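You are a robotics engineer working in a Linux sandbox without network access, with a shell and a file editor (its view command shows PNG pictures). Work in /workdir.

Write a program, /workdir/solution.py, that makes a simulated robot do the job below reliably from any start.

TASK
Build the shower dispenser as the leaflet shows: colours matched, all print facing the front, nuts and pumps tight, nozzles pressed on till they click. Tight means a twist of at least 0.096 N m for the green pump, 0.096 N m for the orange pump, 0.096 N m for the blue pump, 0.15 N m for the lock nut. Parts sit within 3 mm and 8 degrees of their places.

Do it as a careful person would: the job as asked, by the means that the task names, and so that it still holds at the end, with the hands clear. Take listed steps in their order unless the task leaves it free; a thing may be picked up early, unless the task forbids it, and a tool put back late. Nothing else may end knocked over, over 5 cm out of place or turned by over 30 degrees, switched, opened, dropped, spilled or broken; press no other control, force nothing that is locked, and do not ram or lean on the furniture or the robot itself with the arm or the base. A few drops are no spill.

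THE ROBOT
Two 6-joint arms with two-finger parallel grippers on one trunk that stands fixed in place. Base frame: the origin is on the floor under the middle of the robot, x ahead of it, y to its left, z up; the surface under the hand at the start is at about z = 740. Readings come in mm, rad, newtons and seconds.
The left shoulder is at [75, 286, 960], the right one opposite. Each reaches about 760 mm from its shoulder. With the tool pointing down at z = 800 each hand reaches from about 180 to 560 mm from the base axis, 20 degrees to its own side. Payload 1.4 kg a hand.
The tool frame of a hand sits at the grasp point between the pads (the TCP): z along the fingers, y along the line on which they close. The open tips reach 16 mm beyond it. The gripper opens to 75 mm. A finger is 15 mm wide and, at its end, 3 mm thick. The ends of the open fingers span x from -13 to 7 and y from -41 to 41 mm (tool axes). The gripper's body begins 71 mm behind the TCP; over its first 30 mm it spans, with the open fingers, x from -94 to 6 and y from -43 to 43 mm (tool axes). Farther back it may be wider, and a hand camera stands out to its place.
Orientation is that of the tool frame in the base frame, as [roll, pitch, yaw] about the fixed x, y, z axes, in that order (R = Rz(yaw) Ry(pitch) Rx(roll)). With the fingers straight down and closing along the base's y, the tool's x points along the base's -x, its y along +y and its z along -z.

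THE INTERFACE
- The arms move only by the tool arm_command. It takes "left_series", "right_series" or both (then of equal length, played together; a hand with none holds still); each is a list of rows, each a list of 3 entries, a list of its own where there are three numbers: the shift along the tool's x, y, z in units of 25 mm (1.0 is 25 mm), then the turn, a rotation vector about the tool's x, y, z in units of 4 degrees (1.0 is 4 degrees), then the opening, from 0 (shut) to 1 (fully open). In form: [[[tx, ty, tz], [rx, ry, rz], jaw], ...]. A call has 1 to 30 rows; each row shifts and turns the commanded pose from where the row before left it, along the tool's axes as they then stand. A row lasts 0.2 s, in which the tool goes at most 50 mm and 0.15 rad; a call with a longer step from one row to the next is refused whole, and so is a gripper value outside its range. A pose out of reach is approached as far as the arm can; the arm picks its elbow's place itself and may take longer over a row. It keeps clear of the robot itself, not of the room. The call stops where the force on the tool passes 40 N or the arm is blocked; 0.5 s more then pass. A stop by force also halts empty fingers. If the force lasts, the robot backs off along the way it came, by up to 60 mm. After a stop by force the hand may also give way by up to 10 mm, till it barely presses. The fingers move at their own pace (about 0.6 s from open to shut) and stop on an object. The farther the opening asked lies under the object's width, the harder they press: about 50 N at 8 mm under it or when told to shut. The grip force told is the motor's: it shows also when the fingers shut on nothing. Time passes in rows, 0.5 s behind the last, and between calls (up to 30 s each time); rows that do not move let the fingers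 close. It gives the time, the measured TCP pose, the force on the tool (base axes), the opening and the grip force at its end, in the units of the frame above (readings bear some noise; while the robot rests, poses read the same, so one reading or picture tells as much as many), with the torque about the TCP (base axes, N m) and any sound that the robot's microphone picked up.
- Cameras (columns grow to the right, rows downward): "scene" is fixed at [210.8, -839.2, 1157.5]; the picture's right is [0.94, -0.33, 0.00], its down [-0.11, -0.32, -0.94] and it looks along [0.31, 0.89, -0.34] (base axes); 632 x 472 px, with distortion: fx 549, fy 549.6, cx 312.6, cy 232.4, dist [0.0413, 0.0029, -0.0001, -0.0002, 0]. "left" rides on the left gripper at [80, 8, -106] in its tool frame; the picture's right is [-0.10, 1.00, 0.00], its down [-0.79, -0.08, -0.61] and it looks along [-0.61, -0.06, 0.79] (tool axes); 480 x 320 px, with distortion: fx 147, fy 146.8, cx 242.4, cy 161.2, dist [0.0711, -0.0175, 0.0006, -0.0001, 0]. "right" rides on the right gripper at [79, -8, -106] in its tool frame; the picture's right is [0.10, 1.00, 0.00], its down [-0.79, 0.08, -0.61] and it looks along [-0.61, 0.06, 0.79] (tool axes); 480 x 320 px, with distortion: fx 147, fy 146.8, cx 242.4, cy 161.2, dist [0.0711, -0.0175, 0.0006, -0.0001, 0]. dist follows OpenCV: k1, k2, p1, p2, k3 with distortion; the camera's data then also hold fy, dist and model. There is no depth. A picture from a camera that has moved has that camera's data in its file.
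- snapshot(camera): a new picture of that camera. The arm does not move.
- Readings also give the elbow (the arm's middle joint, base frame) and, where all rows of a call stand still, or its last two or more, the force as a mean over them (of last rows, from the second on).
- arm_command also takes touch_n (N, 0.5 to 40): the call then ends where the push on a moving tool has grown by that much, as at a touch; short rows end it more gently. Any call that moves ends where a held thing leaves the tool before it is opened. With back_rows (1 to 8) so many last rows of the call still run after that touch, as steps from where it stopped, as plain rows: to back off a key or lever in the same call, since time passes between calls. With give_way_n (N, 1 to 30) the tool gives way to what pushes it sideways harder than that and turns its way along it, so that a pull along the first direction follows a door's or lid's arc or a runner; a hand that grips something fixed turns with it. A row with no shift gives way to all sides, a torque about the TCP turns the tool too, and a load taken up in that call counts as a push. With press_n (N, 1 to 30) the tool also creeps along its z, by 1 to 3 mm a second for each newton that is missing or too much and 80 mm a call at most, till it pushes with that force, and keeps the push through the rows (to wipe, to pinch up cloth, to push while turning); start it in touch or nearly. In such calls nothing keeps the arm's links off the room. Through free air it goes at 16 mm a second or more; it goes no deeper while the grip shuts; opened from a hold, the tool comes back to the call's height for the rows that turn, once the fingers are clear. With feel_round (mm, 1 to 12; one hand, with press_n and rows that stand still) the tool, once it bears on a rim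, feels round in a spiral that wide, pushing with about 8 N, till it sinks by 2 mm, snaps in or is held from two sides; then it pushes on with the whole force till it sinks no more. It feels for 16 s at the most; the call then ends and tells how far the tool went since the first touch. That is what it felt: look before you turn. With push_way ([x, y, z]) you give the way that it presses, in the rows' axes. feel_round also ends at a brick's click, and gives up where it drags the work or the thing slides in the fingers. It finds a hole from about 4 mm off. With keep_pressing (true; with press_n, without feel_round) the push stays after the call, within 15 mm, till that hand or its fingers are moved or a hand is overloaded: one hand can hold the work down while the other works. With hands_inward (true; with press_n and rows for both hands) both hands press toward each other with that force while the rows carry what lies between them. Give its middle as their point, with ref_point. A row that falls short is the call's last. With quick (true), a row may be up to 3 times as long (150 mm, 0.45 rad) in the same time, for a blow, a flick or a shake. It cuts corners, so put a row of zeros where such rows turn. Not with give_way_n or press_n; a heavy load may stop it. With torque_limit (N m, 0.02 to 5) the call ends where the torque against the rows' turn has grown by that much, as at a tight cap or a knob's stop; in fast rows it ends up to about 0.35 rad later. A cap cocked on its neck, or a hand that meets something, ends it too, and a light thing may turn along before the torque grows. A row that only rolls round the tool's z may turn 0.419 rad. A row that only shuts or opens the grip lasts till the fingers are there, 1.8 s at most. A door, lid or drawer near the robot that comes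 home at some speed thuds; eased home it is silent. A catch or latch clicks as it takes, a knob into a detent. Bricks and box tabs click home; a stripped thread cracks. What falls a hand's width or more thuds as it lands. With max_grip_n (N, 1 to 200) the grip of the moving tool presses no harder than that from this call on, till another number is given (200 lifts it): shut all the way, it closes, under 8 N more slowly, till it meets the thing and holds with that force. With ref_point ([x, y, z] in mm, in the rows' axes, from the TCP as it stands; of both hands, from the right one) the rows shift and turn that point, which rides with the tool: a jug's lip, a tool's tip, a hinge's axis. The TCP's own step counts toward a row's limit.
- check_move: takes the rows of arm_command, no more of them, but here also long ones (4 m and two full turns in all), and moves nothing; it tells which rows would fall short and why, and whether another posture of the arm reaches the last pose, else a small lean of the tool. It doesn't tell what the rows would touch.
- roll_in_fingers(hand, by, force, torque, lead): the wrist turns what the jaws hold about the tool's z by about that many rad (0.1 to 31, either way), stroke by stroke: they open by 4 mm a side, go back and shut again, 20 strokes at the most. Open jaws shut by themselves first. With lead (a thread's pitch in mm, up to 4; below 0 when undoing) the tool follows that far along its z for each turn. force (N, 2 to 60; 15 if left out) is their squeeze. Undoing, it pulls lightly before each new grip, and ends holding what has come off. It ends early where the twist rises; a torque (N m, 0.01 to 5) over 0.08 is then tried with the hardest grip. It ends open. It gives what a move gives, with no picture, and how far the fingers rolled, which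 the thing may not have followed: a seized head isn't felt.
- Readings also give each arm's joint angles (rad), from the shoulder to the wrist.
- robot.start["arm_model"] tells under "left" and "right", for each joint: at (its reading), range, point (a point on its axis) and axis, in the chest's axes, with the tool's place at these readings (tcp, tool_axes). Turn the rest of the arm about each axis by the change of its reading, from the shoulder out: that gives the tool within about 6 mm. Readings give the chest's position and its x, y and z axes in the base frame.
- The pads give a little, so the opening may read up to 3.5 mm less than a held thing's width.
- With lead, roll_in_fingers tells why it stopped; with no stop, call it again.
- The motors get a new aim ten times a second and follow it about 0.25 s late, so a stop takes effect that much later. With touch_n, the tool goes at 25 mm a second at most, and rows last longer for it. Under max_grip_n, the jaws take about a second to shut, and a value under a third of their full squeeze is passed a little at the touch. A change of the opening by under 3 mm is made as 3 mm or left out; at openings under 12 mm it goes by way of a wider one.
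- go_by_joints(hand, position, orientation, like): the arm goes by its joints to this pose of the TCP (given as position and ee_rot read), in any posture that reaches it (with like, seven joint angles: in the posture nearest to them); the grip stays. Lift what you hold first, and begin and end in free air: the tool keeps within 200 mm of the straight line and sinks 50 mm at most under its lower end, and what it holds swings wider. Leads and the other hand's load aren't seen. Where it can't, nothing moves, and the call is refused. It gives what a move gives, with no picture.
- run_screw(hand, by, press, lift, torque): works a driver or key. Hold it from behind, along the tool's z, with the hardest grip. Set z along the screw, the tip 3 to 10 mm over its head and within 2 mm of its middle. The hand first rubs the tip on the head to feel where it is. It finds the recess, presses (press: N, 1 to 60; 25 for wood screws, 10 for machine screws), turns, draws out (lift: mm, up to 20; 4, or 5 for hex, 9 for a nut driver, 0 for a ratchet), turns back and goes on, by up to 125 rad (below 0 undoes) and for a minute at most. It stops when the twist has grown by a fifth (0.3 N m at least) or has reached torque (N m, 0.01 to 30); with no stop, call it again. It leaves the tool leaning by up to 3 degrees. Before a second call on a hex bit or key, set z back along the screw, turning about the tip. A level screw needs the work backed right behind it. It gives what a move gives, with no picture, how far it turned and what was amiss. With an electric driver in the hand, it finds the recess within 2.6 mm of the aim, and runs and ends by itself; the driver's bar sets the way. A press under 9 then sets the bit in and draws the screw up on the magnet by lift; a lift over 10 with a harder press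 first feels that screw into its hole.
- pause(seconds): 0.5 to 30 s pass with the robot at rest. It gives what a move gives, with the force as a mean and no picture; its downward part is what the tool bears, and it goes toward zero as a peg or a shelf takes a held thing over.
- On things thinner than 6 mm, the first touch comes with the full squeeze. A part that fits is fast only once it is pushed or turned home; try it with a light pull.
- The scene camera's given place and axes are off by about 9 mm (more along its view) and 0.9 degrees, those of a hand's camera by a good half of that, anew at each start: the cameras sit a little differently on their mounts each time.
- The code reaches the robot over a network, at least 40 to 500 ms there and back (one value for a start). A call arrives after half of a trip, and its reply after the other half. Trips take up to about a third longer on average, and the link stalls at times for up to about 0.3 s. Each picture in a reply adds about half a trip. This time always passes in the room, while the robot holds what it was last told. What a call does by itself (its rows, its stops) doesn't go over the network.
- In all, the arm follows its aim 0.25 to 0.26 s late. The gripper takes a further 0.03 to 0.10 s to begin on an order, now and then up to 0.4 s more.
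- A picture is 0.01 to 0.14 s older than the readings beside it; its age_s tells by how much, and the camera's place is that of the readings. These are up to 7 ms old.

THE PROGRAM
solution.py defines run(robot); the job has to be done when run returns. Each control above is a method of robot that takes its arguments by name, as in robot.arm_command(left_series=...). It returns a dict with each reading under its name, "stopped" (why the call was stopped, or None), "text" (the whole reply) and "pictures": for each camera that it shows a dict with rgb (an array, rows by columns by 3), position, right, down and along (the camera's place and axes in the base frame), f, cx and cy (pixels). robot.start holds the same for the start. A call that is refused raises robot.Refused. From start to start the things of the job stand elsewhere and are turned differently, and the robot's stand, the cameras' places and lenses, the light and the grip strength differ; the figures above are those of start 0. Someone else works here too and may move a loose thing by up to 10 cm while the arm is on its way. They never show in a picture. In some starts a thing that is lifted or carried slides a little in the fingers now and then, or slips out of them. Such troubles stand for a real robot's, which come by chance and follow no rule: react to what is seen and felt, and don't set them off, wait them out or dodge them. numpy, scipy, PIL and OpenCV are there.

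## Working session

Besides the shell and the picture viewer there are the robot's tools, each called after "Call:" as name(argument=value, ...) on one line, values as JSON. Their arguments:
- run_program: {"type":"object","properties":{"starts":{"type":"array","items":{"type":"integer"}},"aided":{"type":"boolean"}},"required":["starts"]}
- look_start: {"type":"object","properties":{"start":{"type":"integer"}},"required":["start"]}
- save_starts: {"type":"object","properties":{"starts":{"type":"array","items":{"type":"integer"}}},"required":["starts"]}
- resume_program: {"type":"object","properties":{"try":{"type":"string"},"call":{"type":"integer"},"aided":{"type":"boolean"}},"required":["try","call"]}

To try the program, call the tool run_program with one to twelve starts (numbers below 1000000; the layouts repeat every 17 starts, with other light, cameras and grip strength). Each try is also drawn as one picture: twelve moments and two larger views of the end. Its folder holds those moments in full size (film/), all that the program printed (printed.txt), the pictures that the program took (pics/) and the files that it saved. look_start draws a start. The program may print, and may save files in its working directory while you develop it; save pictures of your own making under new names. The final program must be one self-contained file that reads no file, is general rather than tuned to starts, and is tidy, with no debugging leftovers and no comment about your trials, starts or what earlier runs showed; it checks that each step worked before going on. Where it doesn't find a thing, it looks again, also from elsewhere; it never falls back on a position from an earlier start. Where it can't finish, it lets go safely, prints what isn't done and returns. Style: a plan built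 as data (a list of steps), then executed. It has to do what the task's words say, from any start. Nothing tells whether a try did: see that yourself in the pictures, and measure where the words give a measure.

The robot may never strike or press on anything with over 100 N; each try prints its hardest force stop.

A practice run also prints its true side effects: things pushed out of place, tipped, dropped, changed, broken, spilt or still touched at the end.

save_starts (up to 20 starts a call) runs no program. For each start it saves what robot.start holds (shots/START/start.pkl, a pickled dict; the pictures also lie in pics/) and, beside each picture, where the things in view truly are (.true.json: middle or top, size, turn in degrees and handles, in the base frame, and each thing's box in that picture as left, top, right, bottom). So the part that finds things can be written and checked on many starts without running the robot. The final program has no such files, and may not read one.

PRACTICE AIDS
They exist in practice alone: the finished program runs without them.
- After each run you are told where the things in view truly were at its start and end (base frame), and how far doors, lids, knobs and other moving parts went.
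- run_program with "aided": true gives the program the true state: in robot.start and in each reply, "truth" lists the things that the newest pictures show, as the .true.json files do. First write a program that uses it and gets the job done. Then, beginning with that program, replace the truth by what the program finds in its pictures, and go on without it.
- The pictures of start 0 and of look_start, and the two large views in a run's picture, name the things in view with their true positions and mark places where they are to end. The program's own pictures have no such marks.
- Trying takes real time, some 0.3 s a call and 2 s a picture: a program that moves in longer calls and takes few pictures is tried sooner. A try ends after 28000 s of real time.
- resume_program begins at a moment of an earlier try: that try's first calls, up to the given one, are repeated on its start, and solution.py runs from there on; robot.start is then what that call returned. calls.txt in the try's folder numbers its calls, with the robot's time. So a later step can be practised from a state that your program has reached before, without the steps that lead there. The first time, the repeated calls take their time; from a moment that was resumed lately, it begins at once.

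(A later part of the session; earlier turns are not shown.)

```bash
cd /workdir; ls; wc -l src/*.py; ls runs | tail -20
```

```text
__pycache__
armdata.pkl
cams.pkl
cams2.pkl
dev.py
dev0.py
devfit.py
devv.py
dims.pkl
kin0.py
lib.py
lk.py
mont.py
old
pics
runs
shots
solution.py
src
start0
t1.py
t2.py
t3.py
t4.py
t5.py
t6.py
t7.py
t8.py
tab.py
things.pkl
v
  110 src/a_base.py
  134 src/b_shape.py
   73 src/c_kin.py
  167 src/d_things.py
   71 src/e_arm.py
  172 src/f_picture.py
  235 src/g_map.py
   96 src/h_space.py
  141 src/i_rig.py
  103 src/j_carry.py
   79 src/k_find.py
  137 src/l_hands.py
   18 src/m_work.py
 1536 total
003_start0
004_start0
005_start1
005_start16
006_start1
006_start13
006_start16
006_start26
006_start3
006_start31
007_start0
008_start16
009_start16
010_start0
010_start13
010_start15
010_start8
011_start13
012_start13
013_start16
```

```bash
cd /workdir; cat src/a_base.py src/b_shape.py src/c_kin.py
```

```text
import functools
import itertools
from collections import namedtuple

import cv2
import numpy as np
from scipy.spatial import ConvexHull
from scipy.spatial.transform import Rotation

cv2.setNumThreads(1)

TABLE = 740.0
DEG = np.pi / 180
X, Y, Z = np.eye(3)
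COLOURS = ("green", "orange", "blue")
PAINTS = ("table", "steel", "white", "black", "wood") + COLOURS


class Trouble(Exception):
    """A step did not go as planned."""


# ---------------------------------------------------------------- poses
# Poses are 4 x 4 matrices in mm; most helpers also take whole arrays of them.

def norm(vector):
    return np.linalg.norm(vector, axis=-1)


def unit(vector):
    return vector / (norm(vector)[..., None] + 1e-12)


def wrap(angle):
    return (angle + np.pi) % (2 * np.pi) - np.pi


def turn(vector):
    """The rotation matrix of a rotation vector."""
    vector = np.asarray(vector, float)
    return Rotation.from_rotvec(vector.reshape(-1, 3)).as_matrix().reshape(vector.shape[:-1] + (3, 3))


def turn_of(matrix):
    """The rotation vector of a rotation matrix or a pose."""
    flat = np.array(matrix[..., :3, :3]).reshape(-1, 3, 3)
    return Rotation.from_matrix(flat).as_rotvec().reshape(matrix.shape[:-2] + (3,))


def about(axis, angle):
    return turn(np.asarray(angle, float)[..., None] * axis)


def frame(position=(0, 0, 0), rotation=np.eye(3)):
    pose = np.zeros(np.broadcast_shapes(np.shape(position)[:-1], rotation.shape[:-2]) + (4, 4))
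    pose[..., :3, :3], pose[..., :3, 3], pose[..., 3, 3] = rotation, position, 1
    return pose


def spun(axis, degrees):
    return frame(rotation=about(axis, np.asarray(degrees) * DEG))


def inverse(pose):
    back = pose[..., :3, :3].swapaxes(-1, -2)
    return frame(-(back @ pose[..., :3, 3:])[..., 0], back)


def apply(pose, points):
    points = np.asarray(points, float)
    if points.ndim == 1:
        return pose[..., :3, :3] @ points + pose[..., :3, 3]
    return points @ pose[..., :3, :3].swapaxes(-1, -2) + pose[..., None, :3, 3]


def nudged(pose, step):
    """The pose shifted by step[:3] and turned about its own origin by step[3:], in outer axes."""
    return frame(pose[..., :3, 3] + step[..., :3], turn(step[..., 3:]) @ pose[..., :3, :3])


def shifted(pose, shift):
    return frame(pose[..., :3, 3] + shift, pose[..., :3, :3])


def step_between(start, end):
    rotation = end[..., :3, :3] @ start[..., :3, :3].swapaxes(-1, -2)
    return np.concatenate([end[..., :3, 3] - start[..., :3, 3], turn_of(rotation)], -1)


def between(start, end, shares):
    return nudged(start, np.asarray(shares)[..., None] * step_between(start, end))


def yaw_of(pose):
    return np.arctan2(pose[..., 1, 0], pose[..., 0, 0])


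def tilt_of(pose):
    return np.arccos(np.clip(pose[..., 2, 2], -1, 1))


def lever(offset):
    """Turns a small step about one point into the same step about a point at this offset."""
    matrix = np.eye(6)
    matrix[:3, 3:] = np.cross(np.eye(3), offset).T
    return matrix


def grid(*axes):
    return np.stack(np.meshgrid(*axes, indexing="ij"), -1).reshape(-1, len(axes))


# ---------------------------------------------------------------- shapes

class Solid:
    """The convex hull of some points, in one paint; only drawn ones have edges to look for."""

    def __init__(self, points, paint, drawn=True):
        hull = ConvexHull(points)
        self.paint, self.drawn = paint, drawn
        self.corners = hull.points[hull.vertices]
        self.planes = np.unique(hull.equations.round(5), axis=0)
        self.centre = (hull.min_bound + hull.max_bound) / 2
        self.radius = norm(self.corners - self.centre).max()
        self.triangles = hull.points[hull.simplices]
        normals = hull.equations[:, :3]
        self.edges = np.array([
            [*hull.points[np.delete(hull.simplices[face], k)], normals[face], normals[other]]
            for face, others in enumerate(hull.neighbors) for k, other in enumerate(others)
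            if face < other and normals[face] @ normals[other] < 0.9999])

    def skin(self, spacing):
        """Points all over the surface, about this far apart."""
        points = [self.corners]
        for a, b, c in self.triangles:
            count = int(max(norm(b - a), norm(c - a)) / spacing * 1.5) + 2
            shares = grid(*[np.linspace(0, 1, count)] * 2)
            points.append(a + shares[shares.sum(1) < 1.001] @ [b - a, c - a])
        points = np.vstack(points)
        return points[np.unique((points / spacing).round(), axis=0, return_index=True)[1]]


def outline(width, depth, rounding, count=16):
    """Corners of a rectangle with rounded corners."""
    angles = (np.arange(count) + 0.5) * 2 * np.pi / count
    round_ = np.c_[np.cos(angles), np.sin(angles)]
    return np.sign(round_) * [width / 2 - rounding, depth / 2 - rounding] + 1.01 * rounding * round_


def block(paint, x, y, z, width, depth, rounding=0.0, bevel=(0, 0), drawn=True):
    """An upright prism from z[0] to z[1]; bevel rounds its foot and its top."""
    points = []
    for height, sign, size in zip(z, (1, -1), bevel):
        for inset, rise in ((size, 0), (0.3 * size, 0.3 * size), (0, size)):
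            edge = outline(width - 2 * inset, depth - 2 * inset, max(rounding - inset, 0))
            points += [[x + a, y + b, height + sign * rise] for a, b in edge]
    return Solid(np.unique(points, axis=0), paint, drawn)


def rod(paint, x, y, z, diameter, bevel=(0, 0), drawn=True):
    return block(paint, x, y, z, diameter, diameter, diameter / 2, bevel, drawn)


def drum(paint, z, diameter):
    """A coarse rod, for marks."""
    return Solid([[x, y, height] for x, y in outline(diameter, diameter, diameter / 2, 8) for height in z], paint)


def loop(points, z):
    """A closed line on an upward face, in the form of a solid's edges."""
    points = np.c_[points, np.full(len(points), z)]
    return np.array([[a, b, Z, Z] for a, b in zip(points, np.roll(points, 1, 0))])


def rim(x, y, z, diameter):
    return loop(outline(diameter, diameter, diameter / 2) + [x, y], z)


def subdivide(start, end, counts):
    """So many points evenly along each line, with the number of the line that each lies on."""
    line = np.repeat(np.arange(len(start)), counts)
    shares = (np.arange(len(line)) - (np.cumsum(counts) - counts)[line] + 0.5) / counts[line]
    return start[line] + (end - start)[line] * shares[:, None], line


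class Shape:
    """Convex solids, with the rims of holes in them and ridges, which show as bright lines."""
    EDGE, RIM, RIDGE = range(3)

    def __init__(self, solids, rims=(), ridges=()):
        self.solids = solids
        self.corners = np.vstack([solid.corners for solid in solids])
        self.middle = (self.corners.min(0) + self.corners.max(0)) / 2
        self.radius = norm(self.corners - self.middle).max()
        self.centres = np.array([solid.centre for solid in solids])
        self.radii = np.array([solid.radius for solid in solids])
        self.paints = np.array([PAINTS.index(solid.paint) for solid in solids])
        groups = [solid.edges for solid in solids if solid.drawn], rims, ridges
        self.edges = np.vstack([np.zeros((0, 4, 3)), *itertools.chain(*groups)])
        self.styles = np.repeat(np.arange(3), [sum(map(len, group)) for group in groups])

    def cast(self, origin, rays):
        """Distance along each unit ray to this shape, and the paint that it meets."""
        depth, paint = np.full(len(rays), np.inf), np.zeros(len(rays), int)
        to_centre = self.centres - origin
        reach = np.sqrt(np.maximum((to_centre ** 2).sum(1) - self.radii ** 2, 0))
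        near = rays @ to_centre.T >= np.where(reach > 0, reach, -np.inf)
        for k in np.flatnonzero(near.any(0)):
            rows, planes = np.flatnonzero(near[:, k]), self.solids[k].planes
            slope = rays[rows] @ planes[:, :3].T
            slope[slope == 0] = 1e-12
            cross = -(planes[:, :3] @ origin + planes[:, 3]) / slope
            enter = np.where(slope < 0, cross, -np.inf).max(1)
            leave = np.where(slope > 0, cross, np.inf).min(1)
            hit = (enter < leave) & (enter > 0) & (enter < depth[rows])
            depth[rows[hit]], paint[rows[hit]] = enter[hit], self.paints[k]
        return depth, paint

    def lines(self, eye):
        """Ends and style of the lines that may show from the eye: contours, creases, rims and ridges."""
        start, end, first, second = self.edges.transpose(1, 0, 2)
        faces = [((eye - start) * normal).sum(1) > 0 for normal in (first, second)]
        sharp = ((first * second).sum(1) < 0.5) | (self.styles != self.EDGE)
        keep = (faces[0] != faces[1]) | (sharp & faces[0])
        return start[keep], end[keep], self.styles[keep]


class Mark:
    """A box or a drum of one paint, with pairs of probes across its edges."""
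    LEVELS = np.array([0.12, 0.35, 0.8])

    def __init__(self, solid, share=1.0, holes=()):
        self.paint, self.centre, self.share = solid.paint, solid.centre, share
        size = np.sort(np.ptp(solid.corners, axis=0))
        start, end, *faces = solid.edges.transpose(1, 0, 2)
        counts = np.ceil(norm(end - start) / max(size[2] / 8, size[1] / 2)).astype(int)
        self.points, line = subdivide(start, end, counts)
        self.faces, self.lengths = np.array(faces)[:, line], (norm(end - start) / counts)[line]
        outward = unit(self.faces.sum(0)) * min(size[1] / 2, 25)
        for (x, y, z, diameter), way in itertools.product(holes, (X, Y, -X, -Y)):
            self.points = np.vstack([self.points, [x, y, z] + way * diameter / 2])
            self.faces = np.concatenate([self.faces, [[Z], [-Z]]], 1)
            self.lengths, outward = np.r_[self.lengths, diameter * 0.8], np.vstack([outward, -way * 9])
        self.probes = self.points + np.multiply.outer(np.outer([-1, 1], self.LEVELS), outward)


# ---------------------------------------------------------------- kinematics
# Joint angles here are yaw, three pitches, the wrist's bend and its roll, alike for both arms.

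SHOULDER, UPPER_ARM, FOREARM, WRIST = 20.0, 264.0, np.array([245.0, 0, 60.0]), 74.0
TCP = np.array([44.0, 0, 166.3])
DOWN = np.diag([-1.0, 1, -1])
LOWEST = np.array([-2.4, -1.53, -1.15, -3.1, -1.53, -2.05])
HIGHEST = np.array([2.4, 2.05, 1.48, -0.04, 1.53, 2.05])
HOME = np.array([0.0, -0.12, 0.22, -0.35, 0, 0])
STIFFNESS = np.array([80.0, 80, 80, 10, 10, 10])     # N m for each rad
FRICTION = np.array([3, 9.5, 8, 5.5, 4.5, 5.5]) / 1000   # rad by which a joint trails its aim


def aimed(position, heading, pitch=0.0, roll=0.0):
    """A tool pose that leans towards a heading; the camera lies behind it, unless rolled. In degrees."""
    return frame(position) @ spun(Z, heading) @ spun(Y, -np.asarray(pitch)) @ spun(Z, roll) @ frame(rotation=DOWN)


def chain(root, q):
    """The tool's pose, and a point on each joint's axis with that axis."""
    yaw = about(Z, q[..., 0])
    upper, fore, wrist = (yaw @ about(Y, q[..., 1:k].sum(-1)) for k in (2, 3, 4))
    bend = wrist @ about(X, q[..., 4])
    tool = bend @ about(Z, q[..., 5]) @ DOWN
    links = [root + 0 * yaw[..., 0], yaw[..., 0] * SHOULDER, upper[..., 2] * UPPER_ARM,
             fore @ FOREARM, wrist[..., 2] * -WRIST, 0 * yaw[..., 0]]
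    points = np.cumsum(np.stack(links, -2), -2)
    axes = np.stack([yaw[..., 2], *[yaw[..., 1]] * 3, wrist[..., 0], bend[..., 2]], -2)
    return frame(points[..., 5, :] + tool @ TCP, tool), points, axes


def joints_for(root, pose):
    """Joint angles that give the tool this pose; out of reach, the elbow's is beyond its range."""
    x, y, z = np.moveaxis(apply(pose, -TCP) - root, -1, 0)
    yaw = np.arctan2(y, x)
    hand = about(Z, -yaw) @ pose[..., :3, :3] @ DOWN
    pitch = np.arctan2(hand[..., 0, 2], hand[..., 2, 2])
    bend = -np.arcsin(np.clip(hand[..., 1, 2], -1, 1))
    roll = np.arctan2(hand[..., 1, 0], hand[..., 1, 1])
    out, up = np.hypot(x, y) - SHOULDER + WRIST * np.sin(pitch), z + WRIST * np.cos(pitch)
    span = np.hypot(out, up)
    corner = (UPPER_ARM ** 2 + span ** 2 - FOREARM @ FOREARM) / (2 * UPPER_ARM * span)
    upper = np.arctan2(out, up) - np.arccos(np.clip(corner, -1, 1))
    fore = np.arctan2(out - UPPER_ARM * np.sin(upper), up - UPPER_ARM * np.cos(upper))
    fore = (fore - np.arctan2(FOREARM[0], FOREARM[2]) + 2) % (2 * np.pi) - 2
    return np.stack([yaw, upper, fore - upper, pitch - fore, bend, roll], -1)


def leeway(q):
    """How far each set of joint angles stays inside the joints' ranges."""
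    return np.minimum(q - LOWEST, HIGHEST - q).min(-1)


def weight_torques(root, q):
    """Roughly what the arm's own weight puts on each joint, in N m."""
    tool, points, axes = chain(root, q)
    middles = (points[..., 1:4, :] + points[..., 2:5, :]) / 2
    centres = [*np.moveaxis(middles, -2, 0), apply(tool, [-36, 0, -120])]
    torques = np.zeros(q.shape)
    for centre, newtons, joints in zip(centres, (13, 10, 4.5, 11), (2, 3, 4, 6)):
        moments = (np.cross(centre[..., None, :] - points, -Z * newtons / 1000) * axes).sum(-1)
        torques[..., :joints] += moments[..., :joints]
    return torques


def load_torques(root, q, wrench, point=None):
    """The joint torques with which the tool exerts a force (N) at a point, and a torque (N m)."""
    tool, points, axes = chain(root, q)
    point = tool[..., :3, 3] if point is None else point
    arms = (point[..., None, :] - points) / 1000
    return ((np.cross(arms, wrench[..., None, :3]) + wrench[..., None, 3:]) * axes).sum(-1)
```

```bash
cd /workdir; cat src/d_things.py src/e_arm.py
```

```text
# ---------------------------------------------------------------- the things
# Each has its origin in the middle of its foot, and its front towards its own -y.

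POCKETS = dict(zip(COLOURS, (-62.0, 0.0, 62.0)))
POSTS = (-106.0, 106.0)
ROW, SLOT_ROW = 8.0, -33.0
FLOOR, SLOT_TOP, POCKET_TOP, POST_TOP, STUD_TOP = 5.7, 15.0, 25.7, 114.3, 131.5


PAD = np.array([-1.0, 0, 9])    # the middle of the fingers' ends, in the tool's frame
ALL_ROUND = np.arange(0, 360, 15)
Grasp = namedtuple("Grasp", "pose width cost")


class Kind(Shape):
    """A shape with its marks (patches of one paint that give it away), its ways of resting and its grasps."""

    def __init__(self, solids, marks, rests, grasps=(), weight=0.0, round_=False, printed=None, **lines):
        super().__init__(solids, **lines)
        self.marks, self.rests, self.grasps = marks, rests, grasps
        self.weight, self.round, self.printed = weight, round_, printed
        self.parks = [pose for pose in rests if apply(pose, self.corners)[:, 2].min() < TABLE + 1]


def pinches(tips, width, headings, pitches, best=10, cost=0.0):
    """Grasps that lean about the closing line, with the fingers' lowest corners at the point given."""
    heading, pitch = grid(headings, pitches).T
    rise = 7 * np.cos(pitch * DEG) + np.maximum(8 * np.sin(pitch * DEG), -3 * np.sin(pitch * DEG))
    poses = aimed(tips + np.outer(rise, Z), heading, pitch) @ frame(-PAD)
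    return [Grasp(pose, width, cost + abs(lean - best) / 60) for pose, lean in zip(poses, pitch)]


def printed_patch(across, y, up, turns):
    """Points where a thing's print is, once for each side that it could be on."""
    sides = spun(Z, np.arange(turns) * 360 / turns)
    return sides, np.insert(grid(np.linspace(*across), np.linspace(*up)), 1, y, axis=1)


def rest(height, axis=Z, degrees=0):
    return frame((0, 0, TABLE + height)) @ spun(axis, degrees)


def stand_kind():
    solids, ridges = [block("steel", 0, 0, (0, FLOOR), 240, 88)], []
    for x in POCKETS.values():
        solids.append(block("black", x, SLOT_ROW, (FLOOR, SLOT_TOP), 57, 11))
        ridges.append(loop(np.array([[1, 1], [-1, 1], [-1, -1], [1, -1]]) * 25.25 + [x, ROW], POCKET_TOP))
        for side in (-25.25, 25.25):
            solids += [block("steel", x + side, ROW, (FLOOR, POCKET_TOP), 2.5, 53, drawn=False),
                       block("steel", x, ROW + side, (FLOOR, POCKET_TOP), 53, 2.5, drawn=False)]
    for x in POSTS:
        solids += [rod("steel", x, ROW, (FLOOR, POST_TOP), 13.8), rod("steel", x, ROW, (POST_TOP - 1, STUD_TOP), 7.8, (0, 1))]
    marks = [Mark(block("grey", 0, 0, (0, 8), 240, 88)), Mark(block("black", 0, SLOT_ROW, (5, 14), 181, 11), 0.3)]
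    grasps = [grasp for x in (-31, 31) for grasp in pinches((x, ROW, 9), 14, (90, -90), range(0, 60, 10))]
    return Kind(solids, marks, [rest(0)], grasps, ridges=ridges)


def flask_kind(colour):
    solids = [block(colour, 0, 0, (0, 102.8), 46, 46, 5, (3, 4)), rod(colour, 0, 0, (102, 130), 22.9)]
    marks = [Mark(block(colour, 0, 0, (1, 102), 44, 44)), Mark(drum(colour, (104, 130), 23), 0.3)]
    grasps = pinches((0, 0, 108), 22.9, ALL_ROUND, (-25, 0, 15, 25, 35, 50, 65, 80), best=20)
    return Kind(solids, marks, [rest(0), rest(23, X, 90)], grasps, weight=0.6, rims=[rim(0, 0, 130, 17)],
                printed=printed_patch((-13, 13, 5), -23, (40, 80, 7), 4))


def plate_kind(colour):
    marks = [Mark(block(colour, 0, 0, (10, 28), 50, 4))]
    grasps = pinches((0, 0, 16), 50, (90, -90), (-35, -20, 0, 10, 20, 30, 45, 50, 55), best=45)
    grasps += pinches((0, 0, 16), 4, (0, 180), (-20, 0, 20, 40), cost=0.5)
    return Kind([block(colour, 0, 0, (0, 28), 50, 4)], marks, [rest(4), rest(0), rest(2, X, 90), rest(2, X, -90)], grasps)


def bar_kind():
    holes = [(x, 0, 6, 26) for x in POCKETS.values()]
    rims = [rim(*hole) for hole in holes] + [rim(x, 0, 6, 9) for x in POSTS]
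    marks = [Mark(block("grey", 0, 0, (0, 6), 240, 40), holes=holes)]
    grasps = [grasp for z, cost in ((-2.5, 0), (1.5, 2))
              for grasp in pinches((0, 0, z), 40, (0, 180), range(-10, 60, 10), cost=cost)]
    return Kind([block("black", 0, 0, (0, 6), 240, 40)], marks, [rest(10), rest(0)], grasps, rims=rims)


def nut_kind():
    marks = [Mark(drum("grey", (0, 15), 21))]
    grasps = pinches((0, 0, 4), 21.4, ALL_ROUND, (-15, 0, 10, 20, 30, 40, 50, 65))
    return Kind([rod("steel", 0, 0, (0, 16), 21.4, (0, 2))], marks, [rest(0), rest(11, X, 90)], grasps, round_=True)


def pump_kind(colour):
    solids = [rod(colour, 0, 0, (98, 115), 31.8, (0, 1.5)), rod(colour, 0, 0, (114, 123.1), 15),
              rod("white", 0, 0, (122, 134), 7.2), rod("white", 0, 0, (0, 98), 5.2)]
    grasps = pinches((0, 0, 101), 31.8, ALL_ROUND, (0, 10, 20, 30, 40, 50, 65, 80))
    return Kind(solids, [Mark(drum(colour, (98, 116), 32))], [rest(10), rest(2.6, X, 82.2)], grasps, round_=True)


def nozzle_kind(colour):
    solids = [rod(colour, 0, 0, (0, 17.8), 21.2, (0, 1.5)), block(colour, 0, -21, (11, 17), 6.7, 26)]
    marks = [Mark(drum(colour, (0, 18), 21.5)), Mark(block(colour, 0, -24, (11, 17), 6.7, 20), 0.7)]
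    headings = [middle + side for middle in (90, -90) for side in range(-30, 31, 15)]
    grasps = pinches((0, 0, 4), 21.2, headings, (-15, 0, 10, 20, 30, 40, 50, 65))
    return Kind(solids, marks, [rest(0), rest(18, Y, 180), rest(10.6, Y, 90), rest(10.6, Y, -90)], grasps)


def rack_kind():
    solids = [block("wood", 0, 0, (0, 4), 180, 62, drawn=False), block("wood", 0, 0, (98.6, 107.4), 180, 39),
              *[block("wood", x, 0, (4, 99), 7.5, 39) for x in (-86, 86)]]
    return Kind(solids, [Mark(block("wood", 0, 0, (0, 107), 180, 42))], [rest(0)])


def holder_kind():
    solids = [block("wood", 0, 0, (0, 4), 240, 24, drawn=False), block("wood", 0, 0, (0, 14), 210, 12, drawn=False)]
    return Kind(solids, [Mark(block("wood", 0, 0, (0, 6), 240, 24))], [rest(0)])


def cradle_kind():
    """The two wooden supports that the bar lies on."""
    return Kind([block("wood", x, 0, (0, 13), 14, 62, drawn=False) for x in (-82, 82)], [], [rest(0)])


def leaflet_kind():
    """The slanted board on its foot; its origin is the middle of its lower edge."""
    def prism(paint, *profile):
        return Solid([[x, y, z] for x in (-213, 213) for y, z in profile], paint, drawn=False)

    board = (0, 0), (170, 250), (173, 248), (3, -2)
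    return Kind([prism("white", *board, (170, 0))], [Mark(prism("grey", *board))], [rest(0)])


def hand_shape(side, opening):
    """Fingers, body and camera in the tool's frame."""
    def finger(sign, *sections):
        return Solid([[x, sign * (opening / 2 + y), z] for z, front, back, inner, outer in sections
                      for x in (front, back) for y in (inner, outer)], "black")

    sections = [(16, 7, -4, 0, 3), (-24, 7, -48, 1, 13), (-46, 7, -94, 3, 20), (-71, 7, -94, 3, 20)]
    fingers = [finger(sign, *part) for sign in (-1, 1) for part in (sections[:2], sections[1:])]
    stalk = Solid([[x, 8 * side + y, z + rise] for x, z in ((-20, -108), (80, -118))
                   for y in (-5, 5) for rise in (-5, 5)], "black")
    return Shape([*fingers, block("black", -44, 0, (-88, -71), 100, 86), rod("black", -44, 0, (-195, -88), 62),
                  stalk, block("black", 88, 8 * side, (-132, -108), 24, 24)])


class Thing:
    """A thing of the job, placed in the room, in a hand or on another thing."""

    def __init__(self, name, kind, slot):
        self.name, self.kind, self.slot = name, kind, slot
        self.parent, self.local, self.known = None, np.eye(4), False
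        self.paleness = 0    # for each side that could bear print: pale probes seen, and all probes seen

    @property
    def pose(self):
        return self.local if self.parent is None else self.parent.pose @ self.local

    @property
    def middle(self):
        return apply(self.pose, self.kind.middle)


def make_things(first_slot):
    kinds = {"stand": stand_kind(), "bar": bar_kind(), "first nut": nut_kind(), "second nut": nut_kind(),
             "rack": rack_kind(), "holder": holder_kind(), "cradle": cradle_kind(), "leaflet": leaflet_kind()}
    for colour in COLOURS:
        kinds |= {f"{colour} flask": flask_kind(colour), f"{colour} nameplate": plate_kind(colour),
                  f"{colour} pump": pump_kind(colour), f"{colour} nozzle": nozzle_kind(colour)}
    return {name: Thing(name, kind, first_slot + 6 * k + np.arange(6)) for k, (name, kind) in enumerate(kinds.items())}


# ---------------------------------------------------------------- an arm and how it truly lies

SAG = np.array([0, 0.0008, 0.0008, 0.008, 0.003, 0])
ARM_SPREAD = np.array([[0.008, 0.01, 0.01, 0.04, 0.022, 0.042],    # joint offsets
                       [0, 0.0006, 0.0006, 0.003, 0.002, 0],       # sag for each N m
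                       [0.0012, 0.0015, 0.002, 0.003, 0.002, 0.002],   # what changes with the posture
                       [2.5, 3, 3, 0.004, 0.007, 0.002],           # the place of its root
                       [4, 4.5, 4.5, 0.006, 0.006, 0.004]])        # the camera on its mount
WOBBLE = 2


def camera_pose(data):
    axes = Rotation.from_matrix(np.c_[data["right"], data["down"], data["along"]]).as_matrix()
    return frame(data["position"], axes)


class Arm:
    """One arm: its readings, and the errors that lie between them and the truth."""

    def __init__(self, name, start, first_slot):
        self.name, self.side = name, 1 if name == "left" else -1
        model, chest = start["arm_model"][name], np.array(start["chest position"])
        self.root = chest + [*model["point"][0][:2], model["point"][1][2]]
        self.read(start)
        self.mount = inverse(chain(self.root, self.q)[0]) @ camera_pose(start["pictures"][name])
        self.errors = np.zeros(ARM_SPREAD.shape)
        self.errors[0, 3], self.errors[3, 4] = 0.03, -0.012
        tool, points, axes = chain(self.root, joints_for(self.root, aimed((340, 160 * self.side, 850), 0)))
        self.swing = np.cross(axes, tool[:3, 3] - points)
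        self.slot = first_slot + np.arange(ARM_SPREAD.size)
        self.aim, self.jaw, self.astray = self.q, 1.0, True
        self.resting = HOME + np.eye(6)[0] * 0.8 * self.side
        self.last_look, self.tint = self.q, table_tint(np.asarray(start["pictures"][name]["rgb"]))

    def read(self, reply):
        turned = Rotation.from_euler("xyz", reply[f"{self.name}_ee_rot"]).as_matrix()
        self.q = joints_for(self.root, frame(reply[f"{self.name}_position"], turned))
        self.opening = reply[f"{self.name}_opening"]
        self.wrench = np.r_[reply[f"{self.name}_wrist_force"], reply[f"{self.name}_wrist_torque"]]

    def footing(self, errors):
        """The joints' offsets turn the hand but hardly shift it in the middle of its range."""
        return nudged(frame(self.root - errors[..., 0, :] @ self.swing), errors[..., 3, :]) @ frame(-self.root)

    def bend(self, q, errors):
        return errors[..., 0, :] + (SAG + errors[..., 1, :]) * weight_torques(self.root, q) + errors[..., WOBBLE, :]

    def tool_at(self, q, errors=None):
        errors = self.errors if errors is None else errors
        return self.footing(errors) @ chain(self.root, q + self.bend(q, errors))[0]

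    def camera_at(self, q, errors=None):
        errors = self.errors if errors is None else errors
        return self.tool_at(q, errors) @ nudged(self.mount, errors[..., 4, :])

    def joints_for(self, pose):
        """The readings at which the tool truly has this pose."""
        bent = joints_for(self.root, inverse(self.footing(self.errors)) @ pose)
        return bent - self.bend(bent - self.errors[0], self.errors)

    @property
    def pose(self):
        return self.tool_at(self.q)

    def effects(self, place, q):
        """How each error shifts and turns the tool or the camera, about the room's origin."""
        trials = self.errors + 1e-5 * np.eye(self.errors.size).reshape(-1, *self.errors.shape)
        pose = place(q)
        return lever(-pose[:3, 3]) @ step_between(pose, place(q, trials)).T / 1e-5
```

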